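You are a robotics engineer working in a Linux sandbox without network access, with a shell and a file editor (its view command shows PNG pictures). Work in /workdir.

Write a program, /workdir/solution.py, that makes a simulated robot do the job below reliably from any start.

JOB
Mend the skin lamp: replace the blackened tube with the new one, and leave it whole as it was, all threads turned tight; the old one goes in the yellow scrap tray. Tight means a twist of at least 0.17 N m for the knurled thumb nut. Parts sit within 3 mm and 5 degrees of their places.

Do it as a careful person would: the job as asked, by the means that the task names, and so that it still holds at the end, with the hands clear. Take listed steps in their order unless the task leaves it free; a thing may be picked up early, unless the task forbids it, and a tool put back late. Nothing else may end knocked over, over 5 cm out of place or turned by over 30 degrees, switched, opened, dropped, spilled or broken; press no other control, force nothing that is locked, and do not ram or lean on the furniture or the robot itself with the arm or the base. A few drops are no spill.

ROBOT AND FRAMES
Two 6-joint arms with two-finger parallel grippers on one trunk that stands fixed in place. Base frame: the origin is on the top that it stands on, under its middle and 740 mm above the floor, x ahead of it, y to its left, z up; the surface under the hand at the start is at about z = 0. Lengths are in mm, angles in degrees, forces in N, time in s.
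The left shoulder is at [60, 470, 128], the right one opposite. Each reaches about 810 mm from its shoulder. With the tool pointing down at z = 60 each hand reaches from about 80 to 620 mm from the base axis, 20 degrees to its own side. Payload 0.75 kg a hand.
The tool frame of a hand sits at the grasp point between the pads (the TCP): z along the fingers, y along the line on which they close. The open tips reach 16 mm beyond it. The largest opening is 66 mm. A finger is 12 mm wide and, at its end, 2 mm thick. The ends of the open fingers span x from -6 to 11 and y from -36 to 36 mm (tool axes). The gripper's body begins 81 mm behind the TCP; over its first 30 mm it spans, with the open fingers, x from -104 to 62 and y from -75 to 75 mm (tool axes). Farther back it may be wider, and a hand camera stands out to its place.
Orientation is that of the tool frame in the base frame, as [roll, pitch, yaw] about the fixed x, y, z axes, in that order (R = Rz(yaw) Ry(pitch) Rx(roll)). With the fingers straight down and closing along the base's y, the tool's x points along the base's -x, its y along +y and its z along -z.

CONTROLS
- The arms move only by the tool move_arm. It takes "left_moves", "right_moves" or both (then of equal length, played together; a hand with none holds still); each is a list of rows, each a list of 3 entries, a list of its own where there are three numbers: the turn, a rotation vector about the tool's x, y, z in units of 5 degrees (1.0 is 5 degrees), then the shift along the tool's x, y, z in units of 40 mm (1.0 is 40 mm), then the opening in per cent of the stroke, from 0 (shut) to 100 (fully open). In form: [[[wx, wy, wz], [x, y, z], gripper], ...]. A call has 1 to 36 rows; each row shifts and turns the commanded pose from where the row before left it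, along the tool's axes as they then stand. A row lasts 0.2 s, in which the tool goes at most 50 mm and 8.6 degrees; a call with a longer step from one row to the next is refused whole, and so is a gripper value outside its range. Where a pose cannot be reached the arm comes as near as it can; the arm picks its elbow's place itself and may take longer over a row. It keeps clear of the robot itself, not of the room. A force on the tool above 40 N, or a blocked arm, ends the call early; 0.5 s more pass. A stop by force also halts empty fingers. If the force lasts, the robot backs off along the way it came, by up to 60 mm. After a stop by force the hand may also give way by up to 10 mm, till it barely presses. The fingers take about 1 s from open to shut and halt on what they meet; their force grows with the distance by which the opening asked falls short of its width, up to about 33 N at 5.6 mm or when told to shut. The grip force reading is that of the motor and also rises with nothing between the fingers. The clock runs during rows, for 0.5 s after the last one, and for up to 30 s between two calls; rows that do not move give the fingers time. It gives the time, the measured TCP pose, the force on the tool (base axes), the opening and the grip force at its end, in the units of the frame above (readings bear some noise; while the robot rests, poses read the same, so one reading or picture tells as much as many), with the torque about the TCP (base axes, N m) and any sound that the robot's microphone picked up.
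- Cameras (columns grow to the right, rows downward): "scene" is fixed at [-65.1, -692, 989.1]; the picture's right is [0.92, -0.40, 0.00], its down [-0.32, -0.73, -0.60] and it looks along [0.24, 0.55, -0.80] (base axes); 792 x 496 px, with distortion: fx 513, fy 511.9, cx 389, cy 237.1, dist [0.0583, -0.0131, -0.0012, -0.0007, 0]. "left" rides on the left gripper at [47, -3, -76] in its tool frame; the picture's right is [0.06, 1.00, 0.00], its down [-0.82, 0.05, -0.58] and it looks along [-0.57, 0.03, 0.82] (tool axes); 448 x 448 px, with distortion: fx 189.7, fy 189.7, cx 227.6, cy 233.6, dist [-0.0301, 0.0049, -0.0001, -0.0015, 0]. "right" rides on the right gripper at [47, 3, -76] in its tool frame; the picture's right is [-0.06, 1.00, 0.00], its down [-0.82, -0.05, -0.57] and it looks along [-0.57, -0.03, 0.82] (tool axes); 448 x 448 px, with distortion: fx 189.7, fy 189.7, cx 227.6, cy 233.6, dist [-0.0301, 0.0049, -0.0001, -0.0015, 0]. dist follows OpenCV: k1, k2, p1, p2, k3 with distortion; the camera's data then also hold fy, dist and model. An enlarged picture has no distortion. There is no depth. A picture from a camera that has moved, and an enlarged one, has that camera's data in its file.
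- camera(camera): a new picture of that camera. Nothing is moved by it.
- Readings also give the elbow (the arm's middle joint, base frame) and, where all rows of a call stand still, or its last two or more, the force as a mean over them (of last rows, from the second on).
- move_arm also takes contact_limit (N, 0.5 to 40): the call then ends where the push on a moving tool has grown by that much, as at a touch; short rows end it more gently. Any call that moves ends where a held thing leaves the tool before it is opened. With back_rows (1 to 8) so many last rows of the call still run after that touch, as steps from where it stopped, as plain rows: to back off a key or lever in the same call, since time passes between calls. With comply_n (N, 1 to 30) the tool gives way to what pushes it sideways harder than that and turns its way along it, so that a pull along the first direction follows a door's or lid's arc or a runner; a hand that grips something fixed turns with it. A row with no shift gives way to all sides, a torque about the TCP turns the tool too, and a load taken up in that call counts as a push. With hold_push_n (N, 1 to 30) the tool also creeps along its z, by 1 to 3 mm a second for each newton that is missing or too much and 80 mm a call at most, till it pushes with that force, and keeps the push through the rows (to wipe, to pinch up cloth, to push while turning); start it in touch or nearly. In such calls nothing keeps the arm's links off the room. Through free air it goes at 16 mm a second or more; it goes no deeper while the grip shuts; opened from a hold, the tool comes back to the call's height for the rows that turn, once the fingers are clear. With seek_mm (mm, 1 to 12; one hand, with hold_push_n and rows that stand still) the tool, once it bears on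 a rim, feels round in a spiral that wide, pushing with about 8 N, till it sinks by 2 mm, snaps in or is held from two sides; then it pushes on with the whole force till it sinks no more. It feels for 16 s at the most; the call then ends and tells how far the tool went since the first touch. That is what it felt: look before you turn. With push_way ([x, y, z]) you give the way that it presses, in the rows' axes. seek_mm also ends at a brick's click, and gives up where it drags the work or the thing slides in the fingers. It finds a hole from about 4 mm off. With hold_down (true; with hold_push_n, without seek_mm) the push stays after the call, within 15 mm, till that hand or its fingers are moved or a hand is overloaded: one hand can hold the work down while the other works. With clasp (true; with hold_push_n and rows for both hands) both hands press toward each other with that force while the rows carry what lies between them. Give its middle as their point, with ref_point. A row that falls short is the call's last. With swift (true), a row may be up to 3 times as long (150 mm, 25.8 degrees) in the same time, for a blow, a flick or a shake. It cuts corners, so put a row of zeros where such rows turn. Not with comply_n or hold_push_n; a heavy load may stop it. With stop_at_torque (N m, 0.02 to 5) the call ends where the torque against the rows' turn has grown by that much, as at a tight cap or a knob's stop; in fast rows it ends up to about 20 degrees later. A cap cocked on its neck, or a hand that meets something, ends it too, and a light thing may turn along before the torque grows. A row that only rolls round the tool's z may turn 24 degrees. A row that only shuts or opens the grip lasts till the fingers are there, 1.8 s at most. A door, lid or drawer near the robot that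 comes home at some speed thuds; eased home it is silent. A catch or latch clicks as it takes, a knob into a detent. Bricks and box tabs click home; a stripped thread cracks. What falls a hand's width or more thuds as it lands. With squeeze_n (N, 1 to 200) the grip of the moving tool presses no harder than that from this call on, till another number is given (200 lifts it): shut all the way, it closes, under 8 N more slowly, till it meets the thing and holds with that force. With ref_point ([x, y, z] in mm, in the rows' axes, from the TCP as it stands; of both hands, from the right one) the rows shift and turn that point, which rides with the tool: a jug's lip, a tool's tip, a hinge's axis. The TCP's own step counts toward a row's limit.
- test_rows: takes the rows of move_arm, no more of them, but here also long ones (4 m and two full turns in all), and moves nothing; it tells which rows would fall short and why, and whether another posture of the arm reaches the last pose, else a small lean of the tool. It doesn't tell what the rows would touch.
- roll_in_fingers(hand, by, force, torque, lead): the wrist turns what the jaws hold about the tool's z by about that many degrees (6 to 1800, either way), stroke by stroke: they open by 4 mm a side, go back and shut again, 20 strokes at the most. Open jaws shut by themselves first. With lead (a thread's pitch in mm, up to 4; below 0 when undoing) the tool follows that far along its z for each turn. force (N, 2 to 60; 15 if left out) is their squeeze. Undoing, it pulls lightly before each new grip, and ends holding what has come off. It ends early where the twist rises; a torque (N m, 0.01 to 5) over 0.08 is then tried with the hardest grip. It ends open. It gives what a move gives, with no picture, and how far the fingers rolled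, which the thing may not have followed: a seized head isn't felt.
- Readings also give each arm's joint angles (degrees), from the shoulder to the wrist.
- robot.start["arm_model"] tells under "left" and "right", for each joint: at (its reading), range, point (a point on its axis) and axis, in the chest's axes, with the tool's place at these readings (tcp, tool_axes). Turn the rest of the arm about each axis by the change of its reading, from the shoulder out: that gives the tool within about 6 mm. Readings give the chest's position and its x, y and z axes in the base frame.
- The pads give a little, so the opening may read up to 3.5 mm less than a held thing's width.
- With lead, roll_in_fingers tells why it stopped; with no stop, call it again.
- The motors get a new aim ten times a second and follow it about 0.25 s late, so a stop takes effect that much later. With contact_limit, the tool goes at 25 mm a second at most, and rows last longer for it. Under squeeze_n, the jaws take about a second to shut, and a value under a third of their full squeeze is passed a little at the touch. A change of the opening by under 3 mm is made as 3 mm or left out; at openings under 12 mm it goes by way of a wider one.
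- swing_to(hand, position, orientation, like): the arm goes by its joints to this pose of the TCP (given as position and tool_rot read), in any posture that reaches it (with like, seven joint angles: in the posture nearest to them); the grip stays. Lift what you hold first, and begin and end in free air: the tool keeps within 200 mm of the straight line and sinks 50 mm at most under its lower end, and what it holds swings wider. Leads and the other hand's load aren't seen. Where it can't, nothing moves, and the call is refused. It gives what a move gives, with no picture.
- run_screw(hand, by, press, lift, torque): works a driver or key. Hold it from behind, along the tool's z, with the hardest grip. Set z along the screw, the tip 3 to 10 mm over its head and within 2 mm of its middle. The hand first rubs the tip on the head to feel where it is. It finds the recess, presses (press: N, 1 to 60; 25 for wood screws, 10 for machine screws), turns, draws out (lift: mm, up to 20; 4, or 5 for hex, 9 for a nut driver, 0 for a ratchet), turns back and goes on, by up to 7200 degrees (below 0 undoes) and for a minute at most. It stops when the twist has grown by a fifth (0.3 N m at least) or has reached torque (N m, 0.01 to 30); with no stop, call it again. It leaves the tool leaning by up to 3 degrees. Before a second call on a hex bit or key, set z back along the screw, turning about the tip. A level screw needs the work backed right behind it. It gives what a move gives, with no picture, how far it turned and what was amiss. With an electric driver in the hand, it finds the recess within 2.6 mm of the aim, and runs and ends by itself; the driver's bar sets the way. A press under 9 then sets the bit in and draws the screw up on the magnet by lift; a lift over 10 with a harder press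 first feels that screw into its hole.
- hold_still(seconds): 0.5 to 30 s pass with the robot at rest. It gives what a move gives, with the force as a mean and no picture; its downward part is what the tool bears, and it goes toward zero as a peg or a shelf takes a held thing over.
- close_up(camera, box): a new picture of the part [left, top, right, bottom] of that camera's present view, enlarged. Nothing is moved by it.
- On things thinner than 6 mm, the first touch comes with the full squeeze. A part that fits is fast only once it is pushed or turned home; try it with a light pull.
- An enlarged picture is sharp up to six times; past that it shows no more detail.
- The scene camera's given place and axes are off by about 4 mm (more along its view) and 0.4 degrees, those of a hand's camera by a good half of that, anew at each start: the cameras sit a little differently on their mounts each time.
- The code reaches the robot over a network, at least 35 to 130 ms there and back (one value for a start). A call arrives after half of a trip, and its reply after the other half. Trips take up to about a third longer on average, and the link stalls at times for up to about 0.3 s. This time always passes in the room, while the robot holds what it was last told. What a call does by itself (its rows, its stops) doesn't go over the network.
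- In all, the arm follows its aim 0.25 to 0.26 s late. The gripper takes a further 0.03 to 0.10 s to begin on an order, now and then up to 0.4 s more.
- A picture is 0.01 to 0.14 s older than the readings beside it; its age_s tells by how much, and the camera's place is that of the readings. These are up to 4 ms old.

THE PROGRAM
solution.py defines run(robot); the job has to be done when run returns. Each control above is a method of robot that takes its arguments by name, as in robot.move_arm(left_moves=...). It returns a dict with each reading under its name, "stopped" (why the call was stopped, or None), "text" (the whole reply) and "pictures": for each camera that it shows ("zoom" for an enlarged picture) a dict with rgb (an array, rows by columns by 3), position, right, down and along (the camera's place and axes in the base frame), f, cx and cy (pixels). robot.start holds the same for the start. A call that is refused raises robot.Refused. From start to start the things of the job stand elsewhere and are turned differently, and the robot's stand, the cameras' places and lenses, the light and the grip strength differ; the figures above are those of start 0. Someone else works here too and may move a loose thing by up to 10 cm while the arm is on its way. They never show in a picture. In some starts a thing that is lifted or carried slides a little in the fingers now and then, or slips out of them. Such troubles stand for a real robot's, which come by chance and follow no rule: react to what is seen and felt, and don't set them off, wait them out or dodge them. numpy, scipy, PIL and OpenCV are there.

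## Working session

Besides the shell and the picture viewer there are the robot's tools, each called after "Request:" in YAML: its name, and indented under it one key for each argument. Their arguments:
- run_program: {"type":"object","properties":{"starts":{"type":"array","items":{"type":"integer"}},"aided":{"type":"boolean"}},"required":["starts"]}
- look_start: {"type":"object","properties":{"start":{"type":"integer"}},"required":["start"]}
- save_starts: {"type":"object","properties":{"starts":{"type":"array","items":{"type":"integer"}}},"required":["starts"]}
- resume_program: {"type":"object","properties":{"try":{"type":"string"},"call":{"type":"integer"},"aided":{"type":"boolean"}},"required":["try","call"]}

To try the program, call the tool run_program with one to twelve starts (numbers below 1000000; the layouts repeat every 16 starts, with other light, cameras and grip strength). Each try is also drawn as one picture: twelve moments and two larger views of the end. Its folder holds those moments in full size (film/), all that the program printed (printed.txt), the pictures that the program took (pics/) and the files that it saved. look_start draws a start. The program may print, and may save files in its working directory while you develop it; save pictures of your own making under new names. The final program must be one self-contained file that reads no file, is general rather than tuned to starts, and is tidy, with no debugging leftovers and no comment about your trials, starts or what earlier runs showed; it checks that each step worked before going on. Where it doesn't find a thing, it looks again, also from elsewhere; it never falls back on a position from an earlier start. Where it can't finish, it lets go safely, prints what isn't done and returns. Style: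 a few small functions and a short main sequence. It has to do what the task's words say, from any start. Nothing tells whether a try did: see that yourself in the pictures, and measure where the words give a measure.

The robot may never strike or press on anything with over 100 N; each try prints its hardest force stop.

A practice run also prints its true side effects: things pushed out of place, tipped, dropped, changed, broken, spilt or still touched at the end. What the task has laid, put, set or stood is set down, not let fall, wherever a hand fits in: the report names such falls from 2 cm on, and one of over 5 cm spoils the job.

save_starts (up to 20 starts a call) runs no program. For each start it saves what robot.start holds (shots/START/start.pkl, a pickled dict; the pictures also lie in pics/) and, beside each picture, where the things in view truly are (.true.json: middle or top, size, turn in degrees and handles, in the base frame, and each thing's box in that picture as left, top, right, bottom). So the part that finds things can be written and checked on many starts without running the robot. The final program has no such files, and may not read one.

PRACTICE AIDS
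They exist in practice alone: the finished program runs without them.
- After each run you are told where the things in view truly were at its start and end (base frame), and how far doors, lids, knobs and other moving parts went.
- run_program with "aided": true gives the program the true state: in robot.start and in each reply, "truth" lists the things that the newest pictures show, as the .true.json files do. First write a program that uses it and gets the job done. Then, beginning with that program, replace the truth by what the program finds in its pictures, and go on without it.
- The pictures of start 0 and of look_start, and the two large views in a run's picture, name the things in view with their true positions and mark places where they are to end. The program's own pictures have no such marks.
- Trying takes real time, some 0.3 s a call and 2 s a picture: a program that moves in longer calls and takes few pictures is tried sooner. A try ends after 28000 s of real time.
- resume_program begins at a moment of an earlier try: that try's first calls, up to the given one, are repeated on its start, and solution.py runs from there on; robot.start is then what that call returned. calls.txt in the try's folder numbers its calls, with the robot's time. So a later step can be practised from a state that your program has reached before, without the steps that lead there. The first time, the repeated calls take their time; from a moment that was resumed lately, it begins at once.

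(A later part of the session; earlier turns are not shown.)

View /workdir/v/ends.png

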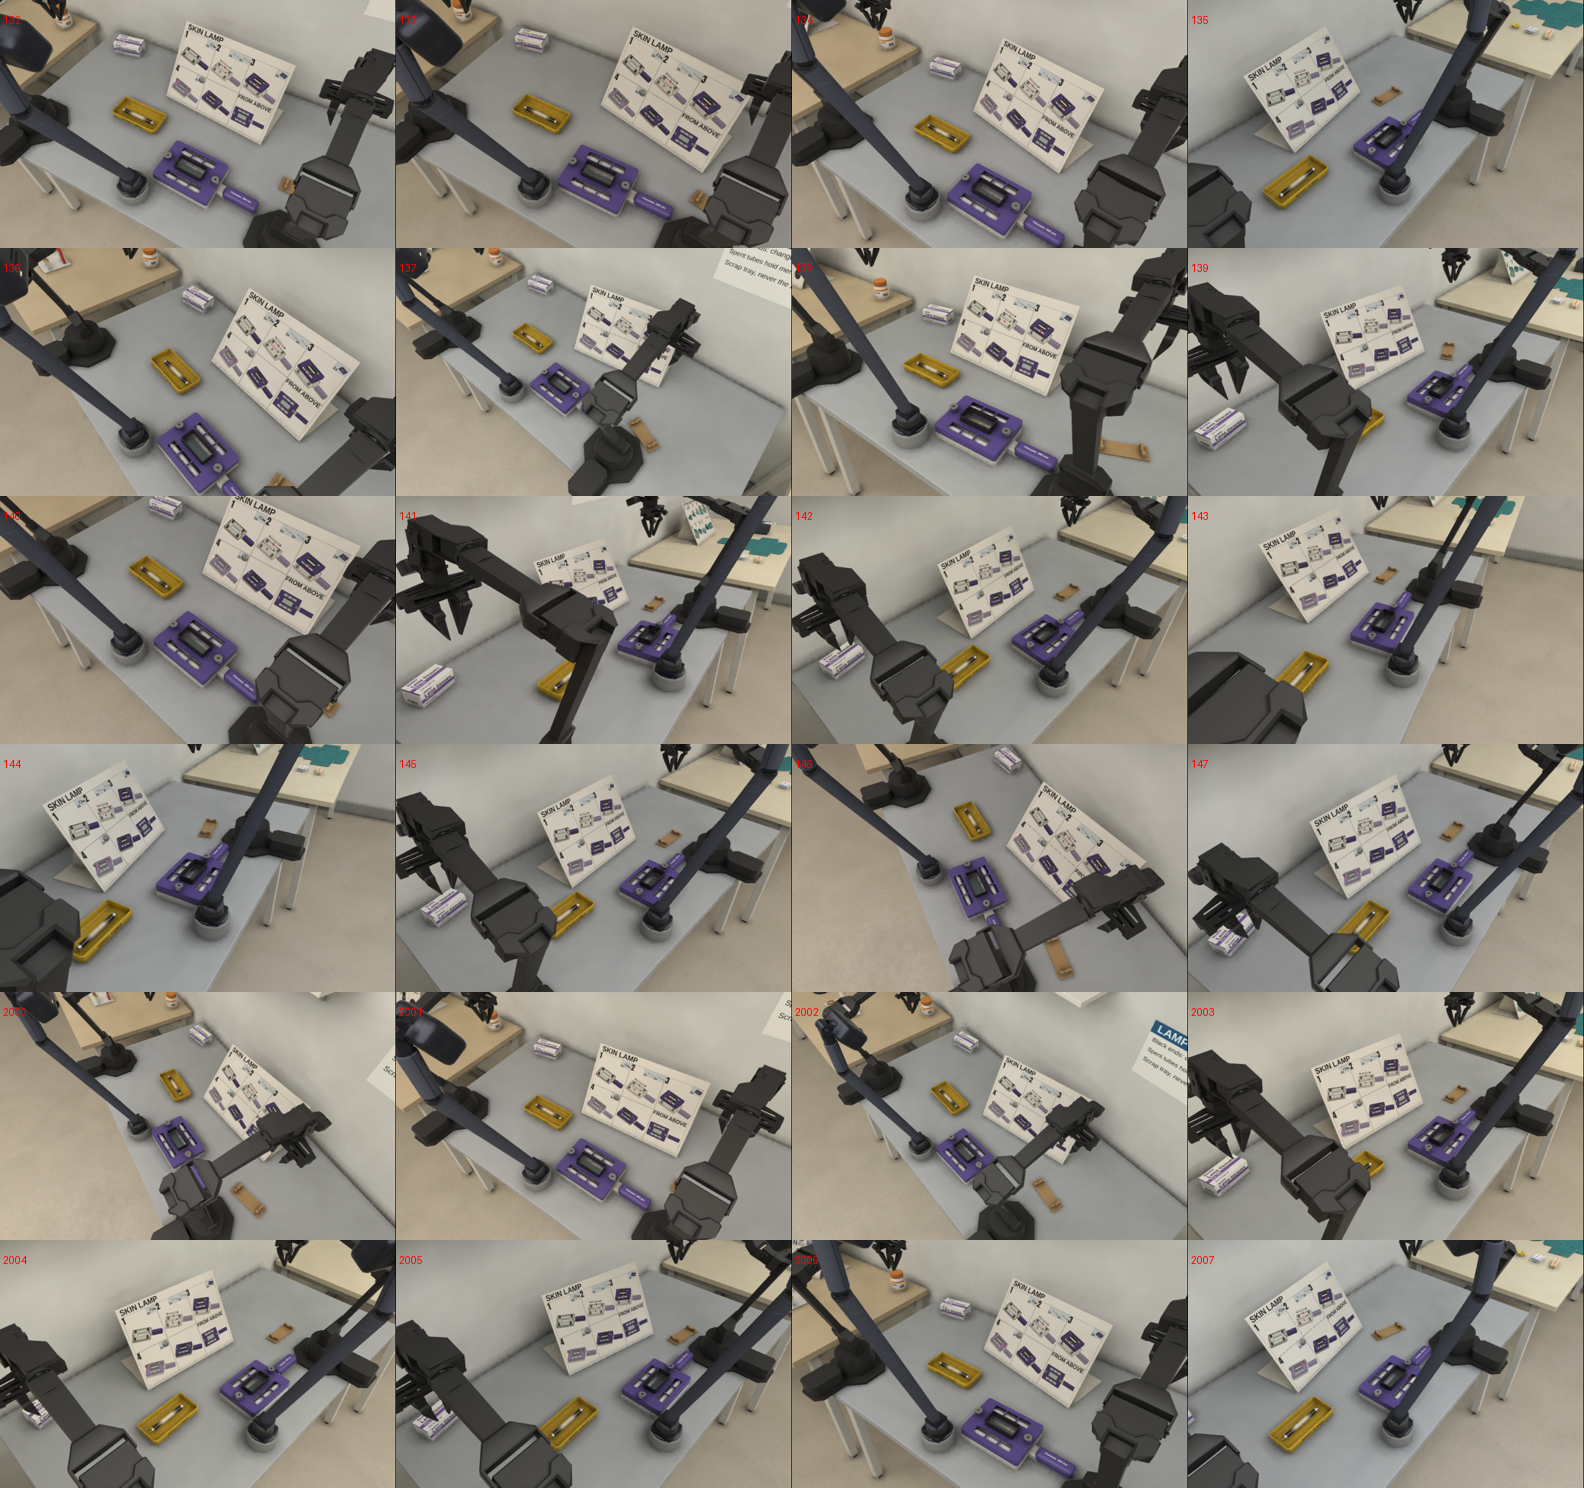

